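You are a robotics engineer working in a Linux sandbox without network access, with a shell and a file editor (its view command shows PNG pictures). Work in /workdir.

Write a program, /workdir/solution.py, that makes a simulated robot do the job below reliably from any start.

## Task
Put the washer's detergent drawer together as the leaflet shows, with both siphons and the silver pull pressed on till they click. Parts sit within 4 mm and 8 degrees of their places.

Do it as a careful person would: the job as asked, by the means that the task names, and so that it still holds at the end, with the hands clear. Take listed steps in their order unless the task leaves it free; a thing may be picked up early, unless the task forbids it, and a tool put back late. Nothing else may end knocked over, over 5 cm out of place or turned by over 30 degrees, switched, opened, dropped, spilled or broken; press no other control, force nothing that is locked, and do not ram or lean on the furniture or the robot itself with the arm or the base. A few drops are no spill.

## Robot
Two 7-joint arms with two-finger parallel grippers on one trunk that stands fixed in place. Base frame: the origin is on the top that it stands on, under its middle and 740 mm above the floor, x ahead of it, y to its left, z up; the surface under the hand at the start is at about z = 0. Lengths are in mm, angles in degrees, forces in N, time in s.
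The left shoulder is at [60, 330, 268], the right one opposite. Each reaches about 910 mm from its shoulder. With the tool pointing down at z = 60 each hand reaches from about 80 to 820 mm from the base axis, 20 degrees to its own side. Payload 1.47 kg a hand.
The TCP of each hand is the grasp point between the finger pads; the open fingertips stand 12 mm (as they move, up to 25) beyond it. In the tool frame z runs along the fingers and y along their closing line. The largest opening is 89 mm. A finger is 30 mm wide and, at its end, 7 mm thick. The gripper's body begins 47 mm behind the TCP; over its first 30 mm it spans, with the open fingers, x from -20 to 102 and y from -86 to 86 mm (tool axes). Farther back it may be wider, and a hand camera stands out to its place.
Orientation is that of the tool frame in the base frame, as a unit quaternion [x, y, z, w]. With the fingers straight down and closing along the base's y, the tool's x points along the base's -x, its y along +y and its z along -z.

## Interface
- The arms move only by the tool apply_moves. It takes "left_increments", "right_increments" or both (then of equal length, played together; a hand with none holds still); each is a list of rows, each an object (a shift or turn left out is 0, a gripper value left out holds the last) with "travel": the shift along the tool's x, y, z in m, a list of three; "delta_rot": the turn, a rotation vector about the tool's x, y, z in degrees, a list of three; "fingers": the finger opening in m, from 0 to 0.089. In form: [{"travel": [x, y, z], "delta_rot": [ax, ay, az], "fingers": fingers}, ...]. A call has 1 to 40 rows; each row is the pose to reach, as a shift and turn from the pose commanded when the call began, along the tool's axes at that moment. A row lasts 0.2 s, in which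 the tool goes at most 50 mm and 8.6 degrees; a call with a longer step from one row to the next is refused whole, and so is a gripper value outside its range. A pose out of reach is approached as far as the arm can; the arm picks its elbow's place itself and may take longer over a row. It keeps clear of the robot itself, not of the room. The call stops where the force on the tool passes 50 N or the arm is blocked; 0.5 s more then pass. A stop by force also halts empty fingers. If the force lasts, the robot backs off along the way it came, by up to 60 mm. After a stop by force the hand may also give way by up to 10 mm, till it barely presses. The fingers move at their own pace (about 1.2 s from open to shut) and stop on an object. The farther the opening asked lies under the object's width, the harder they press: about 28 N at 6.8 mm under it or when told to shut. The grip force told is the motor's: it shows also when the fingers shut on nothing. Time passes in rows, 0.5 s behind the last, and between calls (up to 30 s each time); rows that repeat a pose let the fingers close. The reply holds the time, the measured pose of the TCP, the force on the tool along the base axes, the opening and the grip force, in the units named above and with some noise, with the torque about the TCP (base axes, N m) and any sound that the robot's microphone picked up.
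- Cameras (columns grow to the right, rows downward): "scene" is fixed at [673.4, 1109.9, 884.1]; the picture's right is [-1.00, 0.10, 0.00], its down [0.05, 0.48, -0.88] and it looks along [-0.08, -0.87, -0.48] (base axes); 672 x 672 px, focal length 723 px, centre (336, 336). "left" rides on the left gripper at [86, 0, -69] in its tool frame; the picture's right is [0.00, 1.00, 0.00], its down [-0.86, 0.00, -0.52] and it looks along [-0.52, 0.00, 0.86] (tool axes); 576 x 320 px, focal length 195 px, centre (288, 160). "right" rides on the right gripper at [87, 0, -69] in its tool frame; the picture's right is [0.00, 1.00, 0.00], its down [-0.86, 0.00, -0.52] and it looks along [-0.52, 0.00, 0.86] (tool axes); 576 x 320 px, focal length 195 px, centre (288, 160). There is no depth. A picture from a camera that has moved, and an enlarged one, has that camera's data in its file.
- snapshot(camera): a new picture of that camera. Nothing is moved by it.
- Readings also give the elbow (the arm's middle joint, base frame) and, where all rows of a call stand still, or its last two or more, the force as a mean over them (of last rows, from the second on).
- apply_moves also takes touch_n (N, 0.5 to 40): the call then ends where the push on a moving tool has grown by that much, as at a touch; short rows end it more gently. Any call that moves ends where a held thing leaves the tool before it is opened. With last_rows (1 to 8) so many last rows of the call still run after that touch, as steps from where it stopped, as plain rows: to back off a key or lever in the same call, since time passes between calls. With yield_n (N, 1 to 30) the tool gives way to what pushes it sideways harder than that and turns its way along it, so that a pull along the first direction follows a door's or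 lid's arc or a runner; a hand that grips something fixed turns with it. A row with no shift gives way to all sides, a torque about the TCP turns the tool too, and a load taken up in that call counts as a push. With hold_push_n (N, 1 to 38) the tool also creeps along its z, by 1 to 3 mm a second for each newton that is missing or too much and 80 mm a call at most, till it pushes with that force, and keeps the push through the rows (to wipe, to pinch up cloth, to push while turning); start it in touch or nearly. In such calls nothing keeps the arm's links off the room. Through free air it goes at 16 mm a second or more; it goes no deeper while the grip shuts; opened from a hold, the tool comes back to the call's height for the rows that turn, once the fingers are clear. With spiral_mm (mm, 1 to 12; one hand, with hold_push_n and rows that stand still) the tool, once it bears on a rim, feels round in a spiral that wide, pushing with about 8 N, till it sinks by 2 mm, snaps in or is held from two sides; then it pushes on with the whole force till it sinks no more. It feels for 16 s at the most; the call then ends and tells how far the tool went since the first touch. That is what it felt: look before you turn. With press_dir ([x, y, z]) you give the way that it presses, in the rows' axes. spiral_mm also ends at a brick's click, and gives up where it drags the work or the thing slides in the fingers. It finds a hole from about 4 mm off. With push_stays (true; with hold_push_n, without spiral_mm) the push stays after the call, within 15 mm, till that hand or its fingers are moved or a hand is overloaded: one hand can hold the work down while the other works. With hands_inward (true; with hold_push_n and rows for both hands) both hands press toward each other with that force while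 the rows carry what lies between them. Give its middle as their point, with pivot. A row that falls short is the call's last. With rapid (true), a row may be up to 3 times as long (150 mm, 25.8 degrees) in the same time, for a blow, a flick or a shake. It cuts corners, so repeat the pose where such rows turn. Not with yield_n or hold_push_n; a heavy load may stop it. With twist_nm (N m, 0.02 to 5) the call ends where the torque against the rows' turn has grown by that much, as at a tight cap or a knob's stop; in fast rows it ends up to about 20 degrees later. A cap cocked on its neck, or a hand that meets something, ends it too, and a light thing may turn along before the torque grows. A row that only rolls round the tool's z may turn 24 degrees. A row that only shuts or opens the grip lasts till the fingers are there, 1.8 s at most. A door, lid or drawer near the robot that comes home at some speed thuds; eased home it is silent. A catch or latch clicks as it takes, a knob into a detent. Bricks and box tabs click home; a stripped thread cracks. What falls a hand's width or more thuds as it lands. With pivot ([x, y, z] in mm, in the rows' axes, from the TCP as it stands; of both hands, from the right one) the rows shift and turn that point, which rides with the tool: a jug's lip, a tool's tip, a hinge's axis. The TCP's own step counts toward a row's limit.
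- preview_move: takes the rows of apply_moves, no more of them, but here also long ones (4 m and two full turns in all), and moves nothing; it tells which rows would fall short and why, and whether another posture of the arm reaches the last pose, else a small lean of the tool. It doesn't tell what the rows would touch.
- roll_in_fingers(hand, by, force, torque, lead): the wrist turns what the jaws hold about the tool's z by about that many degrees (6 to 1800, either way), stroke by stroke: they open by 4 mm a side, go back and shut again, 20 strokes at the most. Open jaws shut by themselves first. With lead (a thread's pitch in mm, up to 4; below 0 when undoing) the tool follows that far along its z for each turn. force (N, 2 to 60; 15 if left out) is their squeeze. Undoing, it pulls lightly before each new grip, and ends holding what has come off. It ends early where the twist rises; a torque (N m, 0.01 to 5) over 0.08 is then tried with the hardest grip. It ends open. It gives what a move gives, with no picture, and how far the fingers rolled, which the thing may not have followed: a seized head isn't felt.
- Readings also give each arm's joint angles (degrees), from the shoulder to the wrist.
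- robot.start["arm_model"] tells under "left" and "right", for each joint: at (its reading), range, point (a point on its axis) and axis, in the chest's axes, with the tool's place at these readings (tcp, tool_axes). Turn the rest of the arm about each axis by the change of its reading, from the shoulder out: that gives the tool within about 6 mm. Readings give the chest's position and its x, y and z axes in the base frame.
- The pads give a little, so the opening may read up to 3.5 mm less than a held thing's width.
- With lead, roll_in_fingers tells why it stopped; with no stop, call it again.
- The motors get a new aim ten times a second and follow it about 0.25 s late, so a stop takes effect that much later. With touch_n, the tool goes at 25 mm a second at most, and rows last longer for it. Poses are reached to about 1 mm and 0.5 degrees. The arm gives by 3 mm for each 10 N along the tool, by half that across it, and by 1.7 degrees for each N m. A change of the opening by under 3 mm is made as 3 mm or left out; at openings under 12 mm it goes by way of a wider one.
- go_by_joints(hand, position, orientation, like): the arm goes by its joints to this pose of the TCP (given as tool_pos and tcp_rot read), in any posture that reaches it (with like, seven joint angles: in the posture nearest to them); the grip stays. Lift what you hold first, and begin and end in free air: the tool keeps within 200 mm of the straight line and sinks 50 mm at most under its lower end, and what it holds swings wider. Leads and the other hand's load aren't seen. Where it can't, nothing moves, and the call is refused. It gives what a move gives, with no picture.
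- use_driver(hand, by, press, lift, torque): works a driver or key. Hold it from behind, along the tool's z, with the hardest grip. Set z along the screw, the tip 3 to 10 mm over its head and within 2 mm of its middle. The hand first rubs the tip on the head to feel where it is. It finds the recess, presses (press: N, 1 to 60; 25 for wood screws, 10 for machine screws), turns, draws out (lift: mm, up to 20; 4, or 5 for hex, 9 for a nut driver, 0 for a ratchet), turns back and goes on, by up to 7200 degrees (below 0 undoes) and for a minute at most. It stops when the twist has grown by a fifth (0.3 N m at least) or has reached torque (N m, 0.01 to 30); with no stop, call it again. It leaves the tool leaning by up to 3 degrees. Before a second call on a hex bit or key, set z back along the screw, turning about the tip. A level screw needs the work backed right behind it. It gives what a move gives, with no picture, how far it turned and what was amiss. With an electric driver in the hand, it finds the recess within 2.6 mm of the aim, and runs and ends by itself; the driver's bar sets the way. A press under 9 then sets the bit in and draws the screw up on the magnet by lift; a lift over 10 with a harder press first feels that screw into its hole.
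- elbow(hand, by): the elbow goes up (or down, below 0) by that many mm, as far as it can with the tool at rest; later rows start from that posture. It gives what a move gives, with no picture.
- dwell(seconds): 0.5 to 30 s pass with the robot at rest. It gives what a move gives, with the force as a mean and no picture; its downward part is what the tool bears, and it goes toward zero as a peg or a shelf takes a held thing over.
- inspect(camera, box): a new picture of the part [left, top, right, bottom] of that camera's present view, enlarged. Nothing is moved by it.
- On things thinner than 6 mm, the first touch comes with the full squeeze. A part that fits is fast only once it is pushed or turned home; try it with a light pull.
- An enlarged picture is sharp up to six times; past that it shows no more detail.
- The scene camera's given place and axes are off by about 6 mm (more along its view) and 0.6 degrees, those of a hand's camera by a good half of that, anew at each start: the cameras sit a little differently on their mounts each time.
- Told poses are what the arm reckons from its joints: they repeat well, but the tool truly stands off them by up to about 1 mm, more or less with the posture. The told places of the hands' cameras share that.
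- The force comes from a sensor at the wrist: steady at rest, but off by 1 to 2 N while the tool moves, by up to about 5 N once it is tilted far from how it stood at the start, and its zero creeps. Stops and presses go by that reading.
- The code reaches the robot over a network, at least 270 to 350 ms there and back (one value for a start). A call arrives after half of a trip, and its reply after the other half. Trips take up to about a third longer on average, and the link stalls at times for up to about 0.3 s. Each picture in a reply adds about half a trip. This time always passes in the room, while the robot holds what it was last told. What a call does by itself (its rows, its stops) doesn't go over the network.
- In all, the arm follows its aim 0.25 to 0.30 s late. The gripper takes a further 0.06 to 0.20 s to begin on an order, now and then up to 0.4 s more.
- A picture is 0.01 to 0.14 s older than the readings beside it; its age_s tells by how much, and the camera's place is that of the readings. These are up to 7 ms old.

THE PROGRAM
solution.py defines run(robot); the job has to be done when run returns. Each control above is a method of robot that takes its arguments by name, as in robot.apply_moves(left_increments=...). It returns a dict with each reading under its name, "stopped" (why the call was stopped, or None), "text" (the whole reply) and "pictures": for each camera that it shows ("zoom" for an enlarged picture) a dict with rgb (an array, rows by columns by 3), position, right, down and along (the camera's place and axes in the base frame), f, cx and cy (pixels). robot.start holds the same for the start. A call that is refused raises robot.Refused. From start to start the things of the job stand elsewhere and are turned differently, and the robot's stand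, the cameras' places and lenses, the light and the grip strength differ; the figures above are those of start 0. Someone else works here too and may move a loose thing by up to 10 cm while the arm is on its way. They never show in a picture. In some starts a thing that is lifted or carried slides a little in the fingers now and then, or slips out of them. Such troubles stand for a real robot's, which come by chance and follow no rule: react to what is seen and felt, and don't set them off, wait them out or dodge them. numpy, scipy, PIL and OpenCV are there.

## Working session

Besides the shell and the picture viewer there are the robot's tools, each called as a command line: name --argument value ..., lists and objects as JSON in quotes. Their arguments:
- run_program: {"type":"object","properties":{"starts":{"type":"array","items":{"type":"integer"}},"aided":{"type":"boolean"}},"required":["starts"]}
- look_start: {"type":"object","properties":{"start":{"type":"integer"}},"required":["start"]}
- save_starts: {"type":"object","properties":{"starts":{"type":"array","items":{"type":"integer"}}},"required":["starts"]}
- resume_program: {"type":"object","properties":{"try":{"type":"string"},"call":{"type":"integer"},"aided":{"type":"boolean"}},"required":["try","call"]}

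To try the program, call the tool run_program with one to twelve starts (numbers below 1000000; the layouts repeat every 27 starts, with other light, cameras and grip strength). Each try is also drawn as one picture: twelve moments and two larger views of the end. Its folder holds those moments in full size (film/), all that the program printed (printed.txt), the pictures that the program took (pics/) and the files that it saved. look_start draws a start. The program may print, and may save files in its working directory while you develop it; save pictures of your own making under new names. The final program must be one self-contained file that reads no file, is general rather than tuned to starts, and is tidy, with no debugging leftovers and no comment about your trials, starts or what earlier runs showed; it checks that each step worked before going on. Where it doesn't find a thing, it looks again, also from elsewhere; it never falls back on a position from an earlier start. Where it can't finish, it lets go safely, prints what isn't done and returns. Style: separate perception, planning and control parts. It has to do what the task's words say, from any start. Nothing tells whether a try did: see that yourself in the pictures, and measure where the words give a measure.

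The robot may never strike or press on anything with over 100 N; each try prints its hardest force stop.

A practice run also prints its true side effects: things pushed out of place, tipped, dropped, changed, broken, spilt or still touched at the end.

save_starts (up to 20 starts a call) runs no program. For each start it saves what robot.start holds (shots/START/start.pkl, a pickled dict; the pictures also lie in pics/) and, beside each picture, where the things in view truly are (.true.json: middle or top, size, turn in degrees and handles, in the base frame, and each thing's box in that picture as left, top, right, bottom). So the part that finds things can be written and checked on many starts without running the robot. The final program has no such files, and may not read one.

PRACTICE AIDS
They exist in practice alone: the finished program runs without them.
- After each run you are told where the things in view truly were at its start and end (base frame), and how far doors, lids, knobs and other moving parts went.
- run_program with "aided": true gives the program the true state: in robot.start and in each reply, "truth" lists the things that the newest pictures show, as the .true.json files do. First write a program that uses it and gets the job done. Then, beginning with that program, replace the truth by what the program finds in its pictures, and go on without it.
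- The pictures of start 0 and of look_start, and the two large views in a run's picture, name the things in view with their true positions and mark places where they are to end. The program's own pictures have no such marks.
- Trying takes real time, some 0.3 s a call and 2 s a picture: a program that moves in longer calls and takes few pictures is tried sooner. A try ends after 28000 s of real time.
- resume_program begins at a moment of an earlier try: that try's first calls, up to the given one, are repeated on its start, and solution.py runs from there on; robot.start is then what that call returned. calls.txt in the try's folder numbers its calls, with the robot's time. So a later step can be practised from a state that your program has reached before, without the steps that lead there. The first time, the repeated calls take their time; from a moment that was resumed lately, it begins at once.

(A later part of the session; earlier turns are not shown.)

```bash
cd /workdir && cat src/grasp.py
```

```text
HANDOVER = 7.0  # what passing a part to the other hand costs, against steep tools, tight berths and strained postures


@dataclass
class Grip:
    """A way to hold a part: the tool's pose in the part's frame, and the part's width between the pads."""
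    hold: np.ndarray
    width: float
    cost: float = 0.0
    skims: bool = False  # the part is so flat that the fingertips have to feel for what it lies on
    mishaps: int = 0

    @property
    def kind(self):
        return self.hold[:3, :3].round(2).tobytes(), self.width

    def opening(self, play):
        return round(np.clip(self.width + 2 * play, NARROW, FULL_OPENING))


@dataclass
class Goal:
    """A pose for a part, and the heights over it from which the part may be let go."""
    pose: np.ndarray
    cost: float = 0.0
    drops: tuple = (0,)


@dataclass
class Berth:
    """Where the tool stands to take a part, to let it go or to push it."""
    tool: np.ndarray
    opening: float
    cost: float
    goal: Goal = None
    drop: float = 0.0
    posture: np.ndarray = None


@dataclass
class Transfer:
    """How an arm takes a part, and where it leaves it unless it passes it to the other hand."""
    reach: Reach
    grip: Grip
    taking: Berth
    leaving: Berth
    cost: float


@dataclass
class Meeting:
    """Where one hand holds a part out, and where the other waits to take it in a new grip."""
    giving: Berth
    waiting: Berth
    grip: Grip
    stand_off: float
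    cost: float


def cheapest(options):
    return min(filter(None, options), key=lambda option: option.cost, default=None)


def lean(grip, at):
    """How far the tool leans when it holds a part that is in this pose."""
    return angle(at[:3, :3] @ grip.hold[:3, 2], -Z)


def finger_axes(part, pinch):
    """The tool's axes, in the part's frame, for each way to come at a pinch from above; and how awkward that way is."""
    up = part.pose[2, :3]
    spins = np.degrees(np.arctan2(-up[0], up[1])) + np.arange(0, 180, 15) if part.twins > 2 and not pinch.axis[2] else [0]
    for spin, flip in itertools.product(spins, SIDES):
        closing = flip * turn(Z, spin) @ pinch.axis
        slope = abs(up @ closing)
        for roll in np.arange(-180, 180, 7.5) if slope < (0.3 if part.twins > 2 else 0.75) else ():
            ahead = turn(closing, roll) @ (-Y if pinch.axis[2] else -Z)
            if (tilt := angle(ahead, -up)) < 63:
                yield np.c_[cross(closing, ahead), closing, ahead], (tilt / 35) ** 2 + 6 * slope


def grips(part):
    """The ways to take hold of a part as it lies; those like ways that were tried before cost more."""
    up, found = part.pose[2, :3], []
    for pinch in part.pinches:
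        tip, height = fingertip(pinch.width), up @ pinch.spot - (part.shape.skin @ up).min()
        for axes, cost in finger_axes(part, pinch):
            tool = part.pose @ pose(pinch.spot - tip * axes[:, 2], axes)
            cost += pinch.cost + 3 * sum(np.max(gap(tool, earlier)) < 25 for earlier in part.tried)
            for depth, aside in itertools.product(pinch.depths, (0, -6, 6, -11, 11)):
                overlap = 0.6 * (max(pinch.depths) - depth) + (aside / 8) ** 2
                found.append(Grip(pose(pinch.spot + axes @ (aside, 0, depth - tip), axes), pinch.width, cost + overlap))
            if height < 8 and abs(up @ axes[:, 1]) < 0.15:
                corner = np.clip(-100 * up @ axes[:, 0], -15, 15), 0, tip
                hold = pose(pinch.spot + (4 - height) * up - axes @ corner, axes)
                found.append(Grip(hold, pinch.width, cost + 2, skims=True))
    return found


def fits(part, grip, opening):
    """Whether the fingers go round the part at this opening, and shut on the faces that they are meant for."""
    def nearest(points):
        points = apply(grip.hold, points)
        near = np.linalg.norm(points - part.shape.middle, axis=1) < part.shape.radius + 9
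        return part.shape.distance(points[near]).min()

    return nearest(hand_skin(round(grip.width + 3), True)) > 0.8 and nearest(hand_skin(opening)) >= 1.5


def roomiest(terrain, at, grip, suits=lambda opening: True):
    """The berth at a part's pose with the opening that leaves the fingers most room, or None if there is no room."""
    options, tool = [], at @ grip.hold
    for play in (8, 5, 3):
        opening = grip.opening(play)
        skin = np.vstack([hand_skin(opening), hand_skin(round(grip.width), True)])
        room = min(play, terrain.leeway(apply(tool, skin)))
        if room and suits(opening):
            options.append(Berth(tool, opening, 6 / room))
            if room == play:
                break
    return cheapest(options)


def reachable(reach, berth):
    """The berth with the arm's posture, if the arm gets there straight down from above."""
    posture, cost = reach.posture(berth.tool)
    if posture is None or reach.posture(shifted(berth.tool, 80 * Z), posture)[1] > 2.5:
        return None
    return replace(berth, posture=posture, cost=berth.cost + cost)


def takings(reach, part, rating):
    """The grips in which an arm can take a part as it lies, with their berths, in the order of a rating."""
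    found = collections.Counter()
    for grip in sorted((grip for grip in grips(part) if rating(grip) < np.inf), key=rating):
        if found[grip.kind] < 3:
            berth = roomiest(reach.terrain, part.pose, grip, functools.partial(fits, part, grip))
            if berth := berth and reachable(reach, berth):
                found[grip.kind] += 1
                yield grip, berth


def plan_leaving(reach, grip, goals):
    """The best berth from which a part that is held in this grip comes to one of the goals."""
    lowest = apply(goals[0].pose @ grip.hold, hand_skin(round(grip.width)))[:, 2].min() if goals else 0
    berths = []
    for goal in goals[:300]:
        options = []
        for drop in (d for d in goal.drops if d + lowest > 1):
            if berth := roomiest(reach.terrain, shifted(goal.pose, drop * Z), grip):
                options.append(replace(berth, goal=goal, drop=drop, cost=berth.cost + goal.cost + drop / 6))
                if berth.cost <= 2:
                    break
        berths += [cheapest(options)] if options else []
        if len(berths) > 40:
            break
    within_reach = filter(None, (reachable(reach, berth) for berth in sorted(berths, key=lambda b: b.cost)))
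    return cheapest(itertools.islice(within_reach, 8))


def loaded_skin(part, grip):
    return np.vstack([hand_skin(round(grip.width)), apply(inverse(grip.hold), part.shape.skin)])


def seats(part):
    """The goals at which a part is fitted."""
    drops = tuple(range(0, max(int(part.lead_in) - 9, 1), 4))
    return [Goal(part.base.pose @ pose(part.seat, turn(Z, spin)), 0, drops)
            for spin in np.linspace(0, 360, part.twins, endpoint=False)]


def awkwardness(part, grip):
    """What it costs to fit a part in this grip, with a leaning tool or a camera that sees it at a grazing angle."""
    tilt, steepness = lean(grip, np.eye(4)), 30 if part.twins > 2 or part.pose[2, 2] < 0.5 else 15
    grazing = _ramp(unit(apply(grip.hold, CAMERA[:3, 3]))[2], 0.65, 0.3)
    return grip.cost + (tilt / steepness) ** 2 + 2 * grazing if tilt < 70 else np.inf


def plan_fitting(reach, part):
    """The best way for one arm to take a part straight to its seat."""
    found, rating = [], functools.partial(awkwardness, part)
    for count, (grip, taking) in enumerate(takings(reach, part, rating)):
        if count > (30 if found else 90) or (found and rating(grip) + 2 > cheapest(found).cost):
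            break
        if leaving := plan_leaving(reach, grip, seats(part)):
            found.append(Transfer(reach, grip, taking, leaving, rating(grip) + taking.cost + leaving.cost))
    for transfer in sorted(found, key=lambda t: t.cost)[:4]:
        taking, leaving = transfer.taking, transfer.leaving
        if (reach.route(taking.tool, taking.posture, hand_skin(taking.opening))
                and reach.route(leaving.tool, leaving.posture, loaded_skin(part, transfer.grip),
                                (taking.tool, taking.posture))):
            return transfer
    return None


def apart(first, second):
    """Whether two hands keep clear of each other in these grips on one part, shut or a little open."""
    between = inverse(first.hold) @ second.hold
    return between[2, 2] < 0.4 and all(
        hand_shape(first.opening(a)).distance(apply(between, hand_skin(second.opening(b), tips_only))).min() > 4
        for a, b, tips_only in ((0, 0, True), (0, 6, False), (6, 0, False)))


def second_grips(part, held, rests, rating):
    """Grips for a second hand on a part that is held, with the tool upright in one of the part's ways of lying."""
    options = [grip for rest in rests for grip in grips(replace(part, pose=pose(rot=rest), tried=[]))
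               if not grip.skims and lean(grip, pose(rot=rest)) < 25]
    found = collections.Counter()
    for grip in sorted(options, key=rating)[:900]:
        if found[grip.kind] < 1 and apart(held, grip) and fits(part, grip, grip.opening(6)):
            found[grip.kind] += 1
            yield replace(grip, cost=rating(grip))


def seat_grips(reach, part, held):
    """The grips in which an arm can take a part over from the other hand and fit it."""
    rating = functools.partial(awkwardness, replace(part, pose=np.eye(4)))
    for grip in itertools.islice(second_grips(part, held, part.rests[:1], rating), 12):
        if leaving := plan_leaving(reach, grip, seats(part)):
            yield replace(grip, cost=grip.cost + leaving.cost)


def meeting_poses(giver, part, held, grip):
    """Poses in the air between the arms for a part that two hands hold, with each tool pointing inward and down."""
    first, second, options = held.hold[:3, 2], grip.hold[:3, 2], []
    skins = np.vstack([apply(g.hold, hand_skin(g.opening(6))[::5]) for g in (held, grip)]) - part.shape.middle
    inward = -np.sign(giver.arm.shoulder[1]) * Y
    across = Rotation.align_vectors(inward, first - second)[0].as_matrix()
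    for roll, slant, yaw in itertools.product(range(0, 360, 20), (0, -25, 25), (0, -25, 25)):
        rot = turn(Z, yaw) @ turn(X, slant) @ turn(Y, roll) @ across
        tools = np.stack([first, second]) @ rot.T
        for x, y, extra in itertools.product((450, 380, 520), (0, -130, 130), (0, 70)) if tools[:, 2].max() < 0.1 else ():
            middle = np.array([x, y, TRAVEL_HEIGHT + 15 + extra - (skins @ rot[2]).min()])
            strain = (abs(slant) + abs(yaw)) / 50 + np.linalg.norm(middle - (450, 0, 100)) / 100 + tools[:, 2].sum()
            options.append((strain, pose(middle - rot @ part.shape.middle, rot)))
    return [at for _, at in sorted(options, key=lambda option: option[0])]


def plan_meeting(giver, taker, part, held, grip, origin):
    """The best place for the arms to meet, with ways to it that are free."""
    stand_off, found = max(110, part.shape.radius + 45), []
    for at in meeting_poses(giver, part, held, grip)[:500]:
        tools = at @ held.hold, at @ grip.hold
        (offer, strain), (take, stretch) = giver.posture(tools[0]), taker.posture(tools[1])
        if np.isfinite(strain + stretch) and giver.posture(tools[0] @ pose(-stand_off * Z), offer)[1] < 2.5:
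            waiting, beside = tools[1] @ pose(-stand_off * Z), Reach(taker.hand, taker.terrain, offer)
            wait, shift = beside.posture(waiting, take)
            if (shift < 2.5 and giver.route(tools[0], offer, loaded_skin(part, held), origin)
                    and beside.route(waiting, wait, hand_skin(grip.opening(6)))):
                found.append(Meeting(Berth(tools[0], held.opening(6), strain, posture=offer),
                                     Berth(waiting, grip.opening(6), stretch, posture=wait),
                                     grip, stand_off, HANDOVER + grip.cost + (strain + stretch) / 2))
        if len(found) == 5:
            break
    return cheapest(found)


def plan_handover(giver, taker, part, held, origin=None, back=True):
    """A meeting after which the other hand can fit the part or, if it may go `back`, return it in a better grip."""
    options = sorted(itertools.islice(seat_grips(taker, part, held), 4), key=lambda grip: grip.cost)
    if back:
        others = itertools.islice(second_grips(part, held, part.rests, lambda grip: grip.cost), 20)
        returns = (replace(grip, cost=grip.cost + HANDOVER) for grip in others if any(seat_grips(giver, part, grip)))
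        options = itertools.chain(options, itertools.islice(returns, 4))
    return next(filter(None, (plan_meeting(giver, taker, part, held, grip, origin) for grip in options)), None)


def plan_passing(giver, taker, part, back):
    """A good way for one arm to take a part and pass it to the other."""
    options = itertools.islice(takings(giver, part, lambda grip: grip.cost), 45)
    for grip, taking in sorted(options, key=lambda option: option[0].cost + option[1].cost)[:3 if back else 45]:
        if giver.route(taking.tool, taking.posture, hand_skin(taking.opening)):
            if meeting := plan_handover(giver, taker, part, grip, (taking.tool, taking.posture), back):
                return Transfer(giver, grip, taking, None, grip.cost + taking.cost + meeting.cost)
    return None


def plan_transfer(reaches, part):
    """The best way to begin with a part; the second arm, and passing it between both, count where the first is awkward."""
    first, second = reaches
    best = plan_fitting(first, part)
    if not best or best.cost > 6:
        other = plan_fitting(second, part)
        best = cheapest([best, other and replace(other, cost=other.cost + 2)])
    for back in (False, True):
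        if not best or best.cost > (2 + 2 * back) * HANDOVER:
            best = cheapest([best, plan_passing(first, second, part, back), plan_passing(second, first, part, back)])
    return best


def free_spots(terrain, part, rest, boards):
    """Goals at which a part lies on a board in a given way, those with most room around them first."""
    goals, shape = [], part.shape
    ring = 50 * unit([v for v in itertools.product((-1, 0, 1), (-1, 0, 1), (0,))])
    for yaw in range(0, 360, 30):
        rot = turn(Z, yaw) @ rest
        body = (shape.skin[::3] - shape.middle) @ rot.T
        lift = -((shape.skin - shape.middle) @ rot[2]).min()
        for board, x, y in itertools.product(boards, range(-75, 76, 25), range(-100, 101, 25)):
            middle = np.r_[apply(board.pose, (x, y, 0))[:2], BOARD_TOP + lift]
            if terrain.height(middle + 1.2 * body).min() > BOARD_TOP - 1 > terrain.height(middle + body, 12).max() - 2:
                crowding = np.abs(terrain.height(middle + ring, 26) - BOARD_TOP).mean() / 10
                way = np.linalg.norm(middle - part.pose[:3, 3])
                goals.append(Goal(pose(middle - rot @ shape.middle, rot), crowding + np.hypot(x, y) / 100 + way / 150, (0, 3)))
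    return sorted(goals, key=lambda goal: goal.cost)


def plan_setting_down(reach, part, grip, boards):
    """A berth from which a held part comes to lie on a board, in the way that leans the tool least."""
    rests = [rest @ turn(Z, 360 * k / part.twins) for rest in part.rests for k in range(part.twins)]
    for rest in sorted((r for r in rests if lean(grip, pose(rot=r)) < 70), key=lambda r: lean(grip, pose(rot=r)))[:3]:
        if berth := plan_leaving(reach, grip, free_spots(reach.terrain, part, rest, boards)):
            return berth
    return None


def plan_poke(reach, tip, headings, path=(np.zeros(3),)):
    """The best berth for shut fingers that point down at a spot and go on by each of the path's shifts."""
    berths = []
    for heading in headings:
        tool = pose(tip + fingertip(0) * Z, tool_down(heading))
        room = min(reach.terrain.leeway(apply(shifted(tool, by), hand_skin(0))) for by in path)
        berths.append(room and reachable(reach, Berth(tool, 0, 6 / room)))
    return cheapest(berths)


def plan_dragging(reach, part):
    """A berth on top of a part that is hemmed in, and a level way from there to where the fingers get round it."""
    terrain, points, options = reach.terrain, apply(part.pose, part.shape.skin), []
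    top = points[points[:, 2] > points[:, 2].max() - 1.5].mean(axis=0)
    ring = 0.6 * turn(Z, np.arange(0, 360, 20)[:, None]) @ X * part.shape.radius + part.middle

    def snags(by):
        return (terrain.height(points + by) > points[:, 2] + 3).sum()

    for heading, length in itertools.product(yaw_of(part.base.pose) + np.arange(0, 360, 15), (8, 16, 25, 35)):
        path = np.linspace(0, length, length // 3 + 1)[:, None] * turn(Z, heading)[:, 0]
        outward = np.linalg.norm((top + path[-1] - TABLE_MIDDLE)[:2] / (200, 500))
        if max(map(snags, path)) <= snags(path[0]) + 2 and (outward < 1.2 or path[-1] @ (top - TABLE_MIDDLE) < 0):
            crowding = sum(np.minimum(terrain.height(ring + path[-1], margin), 40).mean() for margin in (8, 18, 26))
            options.append((crowding - length / 10, path))
    found = []
    for _, path in sorted(options, key=lambda option: option[0]):
        fresh = all(np.linalg.norm(path[-1] - way) > 9 for _, _, way in found)
        headings = yaw_of(part.base.pose) + np.arange(0, 360, 45)
        if fresh and len(found) < 6 and (berth := plan_poke(reach, top, headings, path)):
            moved = replace(part, pose=shifted(part.pose, path[-1]))
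            grip, taking = next(takings(reach, moved, lambda grip: grip.cost), (None, None))
            found.append((grip.cost + taking.cost if grip else 100, berth, path[-1]))
    return min(found, key=lambda option: option[0], default=(0, None, None))[1:]
```

```bash
cd /workdir && cat src/hand.py src/look.py
```

```text
# ======================================================================================================================
# Control
# ======================================================================================================================
class Setback(Exception):
    """A step didn't work out."""


class Hand:
    """One arm with its gripper and camera."""

    def __init__(self, robot, name):
        self.robot, self.name = robot, name
        self.arm = Arm(robot.start["arm_model"][name], np.array(robot.start["chest position"]))
        self.mount, self.white = np.eye(4), np.float32([0.02, -0.07])
        self.other = self.part = self.grip = None
        self.snaps = 0
        self._note(robot.start)
        self.home = self.joints
        self.lens = View(robot.start["pictures"][name], self)

    def _note(self, reply):
        self.tool = pose(reply[f"{self.name}_tool_pos"], Rotation.from_quat(reply[f"{self.name}_tcp_rot"]).as_matrix())
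        self.joints = np.array(reply[f"{self.name}_joint angles"])
        self.width = reply[f"{self.name}_width"]
        self.force = np.array(reply[f"{self.name}_wrist_force"])
        self.snaps += any(sound in str(reply.get("heard")) for sound in ("snap", "click"))
        if self.part:
            self.part.pose = self.tool @ inverse(self.grip.hold)
        return reply

    def bear(self, part, grip):
        """Notes what the fingers hold, and how."""
        self.part, self.grip = part, grip
        part.held, part.pose = True, self.tool @ inverse(grip.hold)

    def forget_load(self):
        if self.part:
            self.part.held, self.part, self.grip = False, None, None

    def pinches(self, width):
        """Whether the shut fingers stand as far apart as something of this width keeps them."""
        return max(width - 4.5, 1.2) < self.width < width + 1.5

    def skin(self, opening=None):
        """Points on the hand and its load, in the tool frame; of empty fingers also at another opening."""
        if self.part:
            return loaded_skin(self.part, self.grip)
        return np.vstack([hand_skin(round(width)) for width in {self.width, opening or self.width}])

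    def picture(self, target=None, radius=None):
        """A picture of all that the camera sees, or one enlarged to a radius around a target."""
        lens = self.lens
        if target is not None:
            target = apply(lens.tool @ inverse(self.tool), target)
            half = np.clip(radius / lens.grain(target) / lens.size[1], 1 / 12, 1 / 2) * lens.size
            middle = np.clip(lens.project(target), half, lens.size - half)
        if target is None or half[1] > 0.45 * lens.size[1]:
            reply = self.robot.snapshot(camera=self.name)
        else:
            reply = self.robot.inspect(camera=self.name, box=np.r_[middle - half, middle + half].round().astype(int).tolist())
        return View(next(iter(reply["pictures"].values())), self)

    def run(self, twists, opening=None, **options):
        """Plays rows, each a shift and turn from the present pose, along the base's axes."""
        rows = []
        for twist in twists:
            travel, spin = np.reshape(twist, (2, 3)) @ self.tool[:3, :3]
            rows.append({"travel": (travel / 1000).tolist(), "delta_rot": spin.tolist()})
            if opening is not None:
                rows[-1]["fingers"] = float(np.clip(opening, 0, FULL_OPENING)) / 1000
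        return self._note(self.robot.apply_moves(**{f"{self.name}_increments": rows}, **options))

    def slide(self, goal, step=20.0, **options):
        """Goes to a pose in a straight line, by rows of about this length; tells why it was stopped, if it was."""
        twist = twist_between(self.tool, goal)
        count = int(np.clip(np.ceil(max(np.linalg.norm(twist[:3]) / step, np.linalg.norm(twist[3:]) / 5)), 1, 40))
        return self.run([twist * (k + 1) / count for k in range(count)], **options)["stopped"]

    def rise(self, by, step=15.0, **options):
        return self.slide(shifted(self.tool, by * Z), step, **options)

    def settle(self, goal, spots, tolerance):
        """Comes down on a pose till the spots that ride with the tool are right; tiny moves alone would stick."""
        for _ in range(6):
            miss = apply(goal, spots) - apply(self.tool, spots)
            if np.abs(miss * (1, 1, 0.3)).max() < tolerance:
                break
            twist = twist_between(self.tool, goal)
            if np.linalg.norm(twist[:3]) > 25 or np.linalg.norm(twist[3:]) > 6:
                reason = self.slide(shifted(goal, 8 * Z), 5, touch_n=6)
            else:
                reason = self.run([twist + np.r_[0, 0, height, 0, 0, 0] for height in (8, 8, 5, 2, 0)])["stopped"]
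            if reason:
                raise Setback(f"the approach was {reason}")
        log("settled", _, np.abs(miss).max(axis=0))  # dev

    def set_fingers(self, opening):
        self.run([np.zeros(6)] * 2, opening)

    def swing(self, posture, splits=3):
        """Goes to a posture by the joints; a leg of the way that is refused is made in halves."""
        for stop in self.arm.stops(self.joints, posture):
            tool = self.arm.forward(stop)[0]
            try:
                reply = self.robot.go_by_joints(hand=self.name, position=tool[:3, 3].tolist(), like=stop.tolist(),
                                                orientation=Rotation.from_matrix(tool[:3, :3]).as_quat().tolist())
            except self.robot.Refused as refusal:
                log("refused", refusal, self.joints, stop)  # dev
                if not splits:
                    raise Setback("the arm finds no way there") from refusal
                self.swing((self.joints + stop) / 2, splits - 1)
                self.swing(stop, splits - 1)
                continue
            if self._note(reply)["stopped"]:
                raise Setback(f"the swing was {reply['stopped']}")
            if np.abs(self.joints - stop).max() > 15: log("off posture", self.joints, stop)  # dev


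class Arms:
    """Moves the hands through free air, one at a time."""

    def __init__(self, robot, scene):
        self.scene = scene
        self.hands = left, right = Hand(robot, "left"), Hand(robot, "right")
        left.other, right.other = right, left

    def loaded(self):
        return next((hand for hand in self.hands if hand.part), None)

    def nearest(self, point):
        return min(self.hands, key=lambda hand: np.linalg.norm(hand.arm.shoulder - point))

    def reach(self, hand, parked=True):
        """Where a hand can go once the other is parked, or with the other where it is now."""
        return Reach(hand, Terrain(self.scene.known()), hand.other.home if parked else hand.other.joints)

    def reaches(self, first, part):
        """Where either hand can go for a part."""
        terrain = Terrain(self.scene.known(part))
        return [Reach(hand, terrain, hand.other.home) for hand in (first, first.other)]

    def clear_the_way(self):
        """Lifts both hands over everything and takes them to their sides, from where they overlook the table."""
        for hand in self.hands:
            hand.rise(max(0, 350 - hand.tool[2, 3]), 40, opening=NARROW)
        for hand in self.hands:
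            self.choose_home(hand)
        for hand in self.hands:
            hand.swing(hand.home)

    def choose_home(self, hand):
        """Finds where to park a hand: as far out as its shoulder is free to turn."""
        reach, side, options = self.reach(hand), np.sign(hand.arm.shoulder[1]), []
        for y in range(480, 200, -40):
            tool = pose((320, side * y, 360), tool_down(-side * 115))
            posture, cost = reach.posture(tool)
            if posture is not None:
                options.append((cost - y / 120 + 20 * (not reach.route(tool, posture, hand.skin())), posture))
        hand.home = min(options, key=lambda option: option[0], default=(0, hand.home))[1]

    def park(self, hand):
        if np.abs(hand.joints - hand.home).max() > 15:
            reach = self.reach(hand, parked=False)
            if not reach.route(hand.arm.forward(hand.home)[0], hand.home, hand.skin()):
                self.choose_home(hand)
            self._travel(reach, hand.arm.forward(hand.home)[0], hand.home, hand.skin())

    def go_over(self, reach, tool, posture, opening=None):
        """Takes a hand over the things to a pose, or to above it; empty fingers take on the opening there."""
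        hand = reach.hand
        self.park(hand.other)
        self._travel(reach, tool, posture, hand.skin(opening))
        if opening is not None and not hand.part and abs(opening - hand.width) > 2:
            hand.set_fingers(opening)
        if hand.tool[2, 3] > tool[2, 3] + 110:
            hand.slide(shifted(tool, 90 * Z), 30)

    def go(self, reach, tool, posture, opening=None):
        self.go_over(reach, tool, posture, opening)
        if reach.hand.tool[2, 3] > tool[2, 3] + 3 and reach.hand.slide(tool, 5, touch_n=6):
            raise Setback("something is in the way")

    def go_beside(self, hand, berth):
        """Takes an empty hand to a berth in the air beside the other, which stays where it is."""
        self._travel(self.reach(hand, parked=False), berth.tool, berth.posture, hand.skin(berth.opening))
        if reason := hand.slide(berth.tool, opening=berth.opening):
            raise Setback(f"the approach was {reason}")

    @staticmethod
    def _travel(reach, tool, posture, skin):
        hand = reach.hand
        for _ in range(4):
            route = reach.route(tool, posture, skin)
            if route and route[0][2, 3] < hand.tool[2, 3] + 3:
                for stop in route[1]:
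                    hand.swing(stop)
                return
            if reason := hand.slide(shifted(route[0], Z) if route else shifted(hand.tool, 40 * Z), 20):
                raise Setback(f"the lift was {reason}")
        raise Setback("the arm finds no way there")


class Lookout:
    """Takes the cameras where they show the things, and keeps the scene up to date."""

    def __init__(self, arms, scene):
        self.arms, self.scene = arms, scene

    def overview(self, aside=0):
        """Pictures of the whole table from high above."""
        views = []
        for hand, side in zip(self.arms.hands, (1, -1)):
            reach = self.arms.reach(hand)
            for x, y, z, pitch in ((430, 150, 480, -12), (620, 130, 450, -15), (630, 380, 440, -30)):
                tool = pose((x - aside, side * (y + aside), z), tool_down(180, pitch) @ CAMERA[:3, :3]) @ inverse(CAMERA)
                if self._go_to_any(reach, [(tool, reach.posture(tool)[0])]):
                    views.append(hand.picture())
        return views

    def _go_to_any(self, reach, stations):
        """Takes the hand to the first of the stations that it gets to."""
        for tool, posture in itertools.islice(stations, 3):
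            if posture is not None and reach.route(tool, posture, reach.hand.skin(NARROW)):
                self.arms.go(reach, tool, posture, NARROW)
                return True
        return False

    def circle(self, hand, thing, distance, count, variety=-0.1):
        """Takes a hand round a thing, and yields at each place from which its camera shows it."""
        reach, others, earlier = self.arms.reach(hand), self.scene.known(thing), []
        top = apply(thing.pose, thing.shape.skin)
        top = top[top[:, 2] >= np.median(top[:, 2])][::max(1, len(top) // 60)]

        def hiding(eye):
            hidden = [t.shape.pierced(apply(inverse(t.pose), eye), apply(inverse(t.pose), top + 2 * Z)) for t in others]
            return np.any(hidden, axis=0).mean() > 0.35

        for _ in range(count):
            if self._go_to_any(reach, plan_view(reach, thing.middle, distance, earlier, hand.skin(NARROW), hiding, variety)):
                earlier.append(hand.tool @ CAMERA)
                yield

    def around(self, thing, distance, count=3):
        """Wide pictures of a thing from several sides."""
        hand = self.arms.nearest(thing.middle)
        return [hand.picture() for _ in self.circle(hand, thing, distance, count)]

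    def find(self, thing, views, centre=TABLE_MIDDLE, radius=550, enough=0.3):
        """Searches pictures for a thing and notes it if they bear it out well enough."""
        floors = (4, 40) if isinstance(thing, Part) and radius < 200 else (4,) if isinstance(thing, Part) else (0,)
        hints = [] if thing.pose is None else [thing.pose]
        at, share = search(thing, views, centre, radius, self.scene.known(thing), floors, hints) if views else (None, 0)
        log("find", thing.name, radius, share, [round(r[0], 2) for r in DEBUG[:4]], truth(thing, at))  # dev
        if share > enough:
            self.scene.put(thing, at)
        return share

    def calibrate(self, hand):
        """Learns from the shell how the hand's camera sits and what white looks like in it."""
        shell = self.scene.shell
        for distance in (260, 290, 240):
            wide, close = [], []
            for _ in self.circle(hand, shell, distance, 4, 0.3):
                wide.append(hand.picture())
                if np.linalg.norm(wide[-1].camera[:3, 3] - shell.middle) > 300:
                    close.append(hand.picture(shell.middle, shell.shape.radius))
            at = fit(shell.shape, shell.pose, wide + close, (10, 10, 0.3, 0.1, 0.1, 3),
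                     (6, 6, 4, 4, 2.5, 2.5, 1.5, 1, 0.7, 0.5, 0.4), hands=[hand])
            shares = [support(shell.shape, at, [view])[0] for view in wide]
            log("calibrate", hand.name, shares, twist_between(np.eye(4), hand.mount), truth(shell, at))  # dev
            if len(wide) > 2 and min(shares) > 0.32 and np.mean(shares) > 0.4:
                self.scene.put(shell, at)
                whites = [view.chroma()[view.silhouette(shell.shape.solids, at, 0) & view.clear] for view in wide]
                hand.white = np.median(np.vstack(whites), axis=0)
                return wide
            hand.mount = np.eye(4)
            self.find(shell, self.around(shell, 330, 2), shell.middle, 200)
        raise Setback(f"the {hand.name} camera doesn't show the shell well")

    def survey(self):
        """Finds everything on the table."""
        scene, overview = self.scene, self.overview()
        for thing in (*scene.boards, scene.shell, scene.leaflet):
            if self.find(thing, overview) < 0.35:
                overview += self.overview(70)
                if self.find(thing, overview) < 0.3:
                    raise Setback(f"the {thing.name} isn't to be seen")
        for hand in self.arms.hands:
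            self.arms.choose_home(hand)
        views = []
        for hand in reversed(self.arms.hands):
            views += self.calibrate(hand)
            for board in scene.boards:
                if hand is self.arms.nearest(board.middle):
                    views += self.around(board, 270)
        self._tell_boards_apart(views)
        self.find(scene.leaflet, overview, scene.leaflet.middle, 30)
        self.recheck(views, (*scene.boards, scene.leaflet))
        plainest_first = sorted(scene.parts, key=lambda part: (part.colour in COLOURLESS, part.colour != "white"))
        doubtful = [part for part in plainest_first
                    if self.find(part, views, part.board.middle, 240) < 0.5 and self.find(part, views, *self.workplace()) < 0.55]
        for part in doubtful:
            self.locate(part)

    def workplace(self):
        """The places around which a part is most likely to lie, and how far around them."""
        return [thing.middle for thing in (*self.scene.boards, self.scene.shell)], 280

    def _tell_boards_apart(self, views):
        boards, others = self.scene.boards, self.scene.known(*self.scene.boards)
        places = [board.middle for board in boards]
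        ways = [[search(board, views, place, 40, others, (0,)) for board, place in zip(boards, order)]
                for order in (places, places[::-1])]
        log("boards", [[share for _, share in way] for way in ways])  # dev
        for board, (at, _) in zip(boards, max(ways, key=lambda way: sum(share for _, share in way))):
            board.pose = at

    def locate(self, thing):
        """Looks closely at a thing; where it isn't, looks around that place and then farther and farther."""
        scene, loose, last, wide = self.scene, isinstance(thing, Part), thing.pose, []
        for attempt in range(4):
            if attempt == 1 and wide:
                self.find(thing, wide + self.around(thing, 280, 2), thing.middle, 170)
            elif attempt or last is None:
                views = [view for place in (*scene.boards, scene.shell) for view in self.around(place, 220 + 40 * attempt)]
                if loose and attempt < 3:
                    self.find(thing, views, *self.workplace())
                else:
                    self.find(thing, views + (self.overview() if attempt > 2 else []))
            if thing.pose is not None:
                hand = self.arms.nearest(thing.middle)
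                if self.examine(hand, thing, attempt):
                    return [hand.picture(), hand.other.picture()]
                scene.put(thing, last)
                wide = [hand.picture()]
        raise Setback(f"the {thing.name} isn't to be seen")

    def examine(self, hand, thing, failures):
        """Whether enlarged pictures from several sides show a thing near where it is thought to be."""
        stations = self.circle(hand, thing, max(190, 2.2 * thing.shape.radius), 6)
        close = [hand.picture(thing.middle, thing.shape.radius + 24) for _ in itertools.islice(stations, 3)]
        if not isinstance(thing, Part):
            return self.find(thing, close, thing.middle, 130) > 0.42
        if self.find(thing, close, thing.middle, 38) < (0.6 if failures == 0 or thing.colour == "dark" else 0.52):
            return False
        while thing.mark and (thing.tried or thing.mark == "hooks" or thing.pose[2, 2] < 0.9):
            thing.pose, sure = right_way_round(thing, thing.pose, close, self.scene.known(thing))
            more = [] if sure else [hand.picture(thing.middle, thing.shape.radius + 8) for _ in itertools.islice(stations, 1)]
            if not more:
                break
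            close += more
        return True

    def recheck(self, views, things):
        """Follows those of the things that the pictures no longer show in their places."""
        for thing in things:
            share, count = support(thing.shape, thing.pose, views, self.scene.known(thing), 1.5)
            log("recheck" if count <= 40 or share >= 0.33 else "MOVED", thing.name, share, count, truth(thing, thing.pose))  # dev
            if count > 40 and share < 0.33:
                if isinstance(thing, Part):
                    self.find(thing, views, thing.middle, 130, 0.55)
                else:
                    self.locate(thing)

    def glance(self, hand, thing, target, radius, play):
        """A thing's pose as one picture from where the hand is corrects it, or None if it isn't there."""
        at, share = refit(thing.shape, thing.pose, hand.picture(target, radius), play, self.scene.known(thing))
        log("glance", thing.name, share, twist_between(thing.pose, at), truth(thing, at))  # dev
        return at if share > 0.42 else None

    def follow(self, hand, base, target):
        """Corrects the pose of the shell, and of a base that is fitted to it, by one picture; tells if they are there."""
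        shell, view = self.scene.shell, hand.picture(target, 105)
        steps = (shell, (3, 3, 0.4, 0.1, 0.1, 0.7), 6), (base, (1, 1, 0.4, 0.1, 0.1, 0.5), 2)
        for thing, play, reach in steps[:1 + (base is not shell)]:
            at, share = refit(thing.shape, thing.pose, view, play, self.scene.known(thing), reach=reach)
            log("follow", thing.name, share, twist_between(thing.pose, at), truth(thing, at))  # dev
            if share > 0.4:
                self.scene.put(thing, at)
        return share > 0.4

    def held(self, hand):
        """Where the tool is in the frame of the part that it holds."""
        part, grip = hand.part, hand.grip
        hold, share = fit_held(part, hand.picture(part.middle, part.shape.radius + 4), grip.hold, self.scene.known())
        log("held", share, hand.width, twist_between(inverse(grip.hold) @ pose(part.shape.middle), inverse(hold) @ pose(part.shape.middle)), truth(part, hand.tool @ inverse(hold)))  # dev
        if not hand.pinches(grip.width):
            raise Setback("it is no longer in the fingers")
        distance, by = gap(hold, grip.hold)
        if share > 0.3 and (distance > 2 or by > 4):
            hand.bear(part, replace(grip, hold=hold))
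        return hold if share > 0.3 else grip.hold
```

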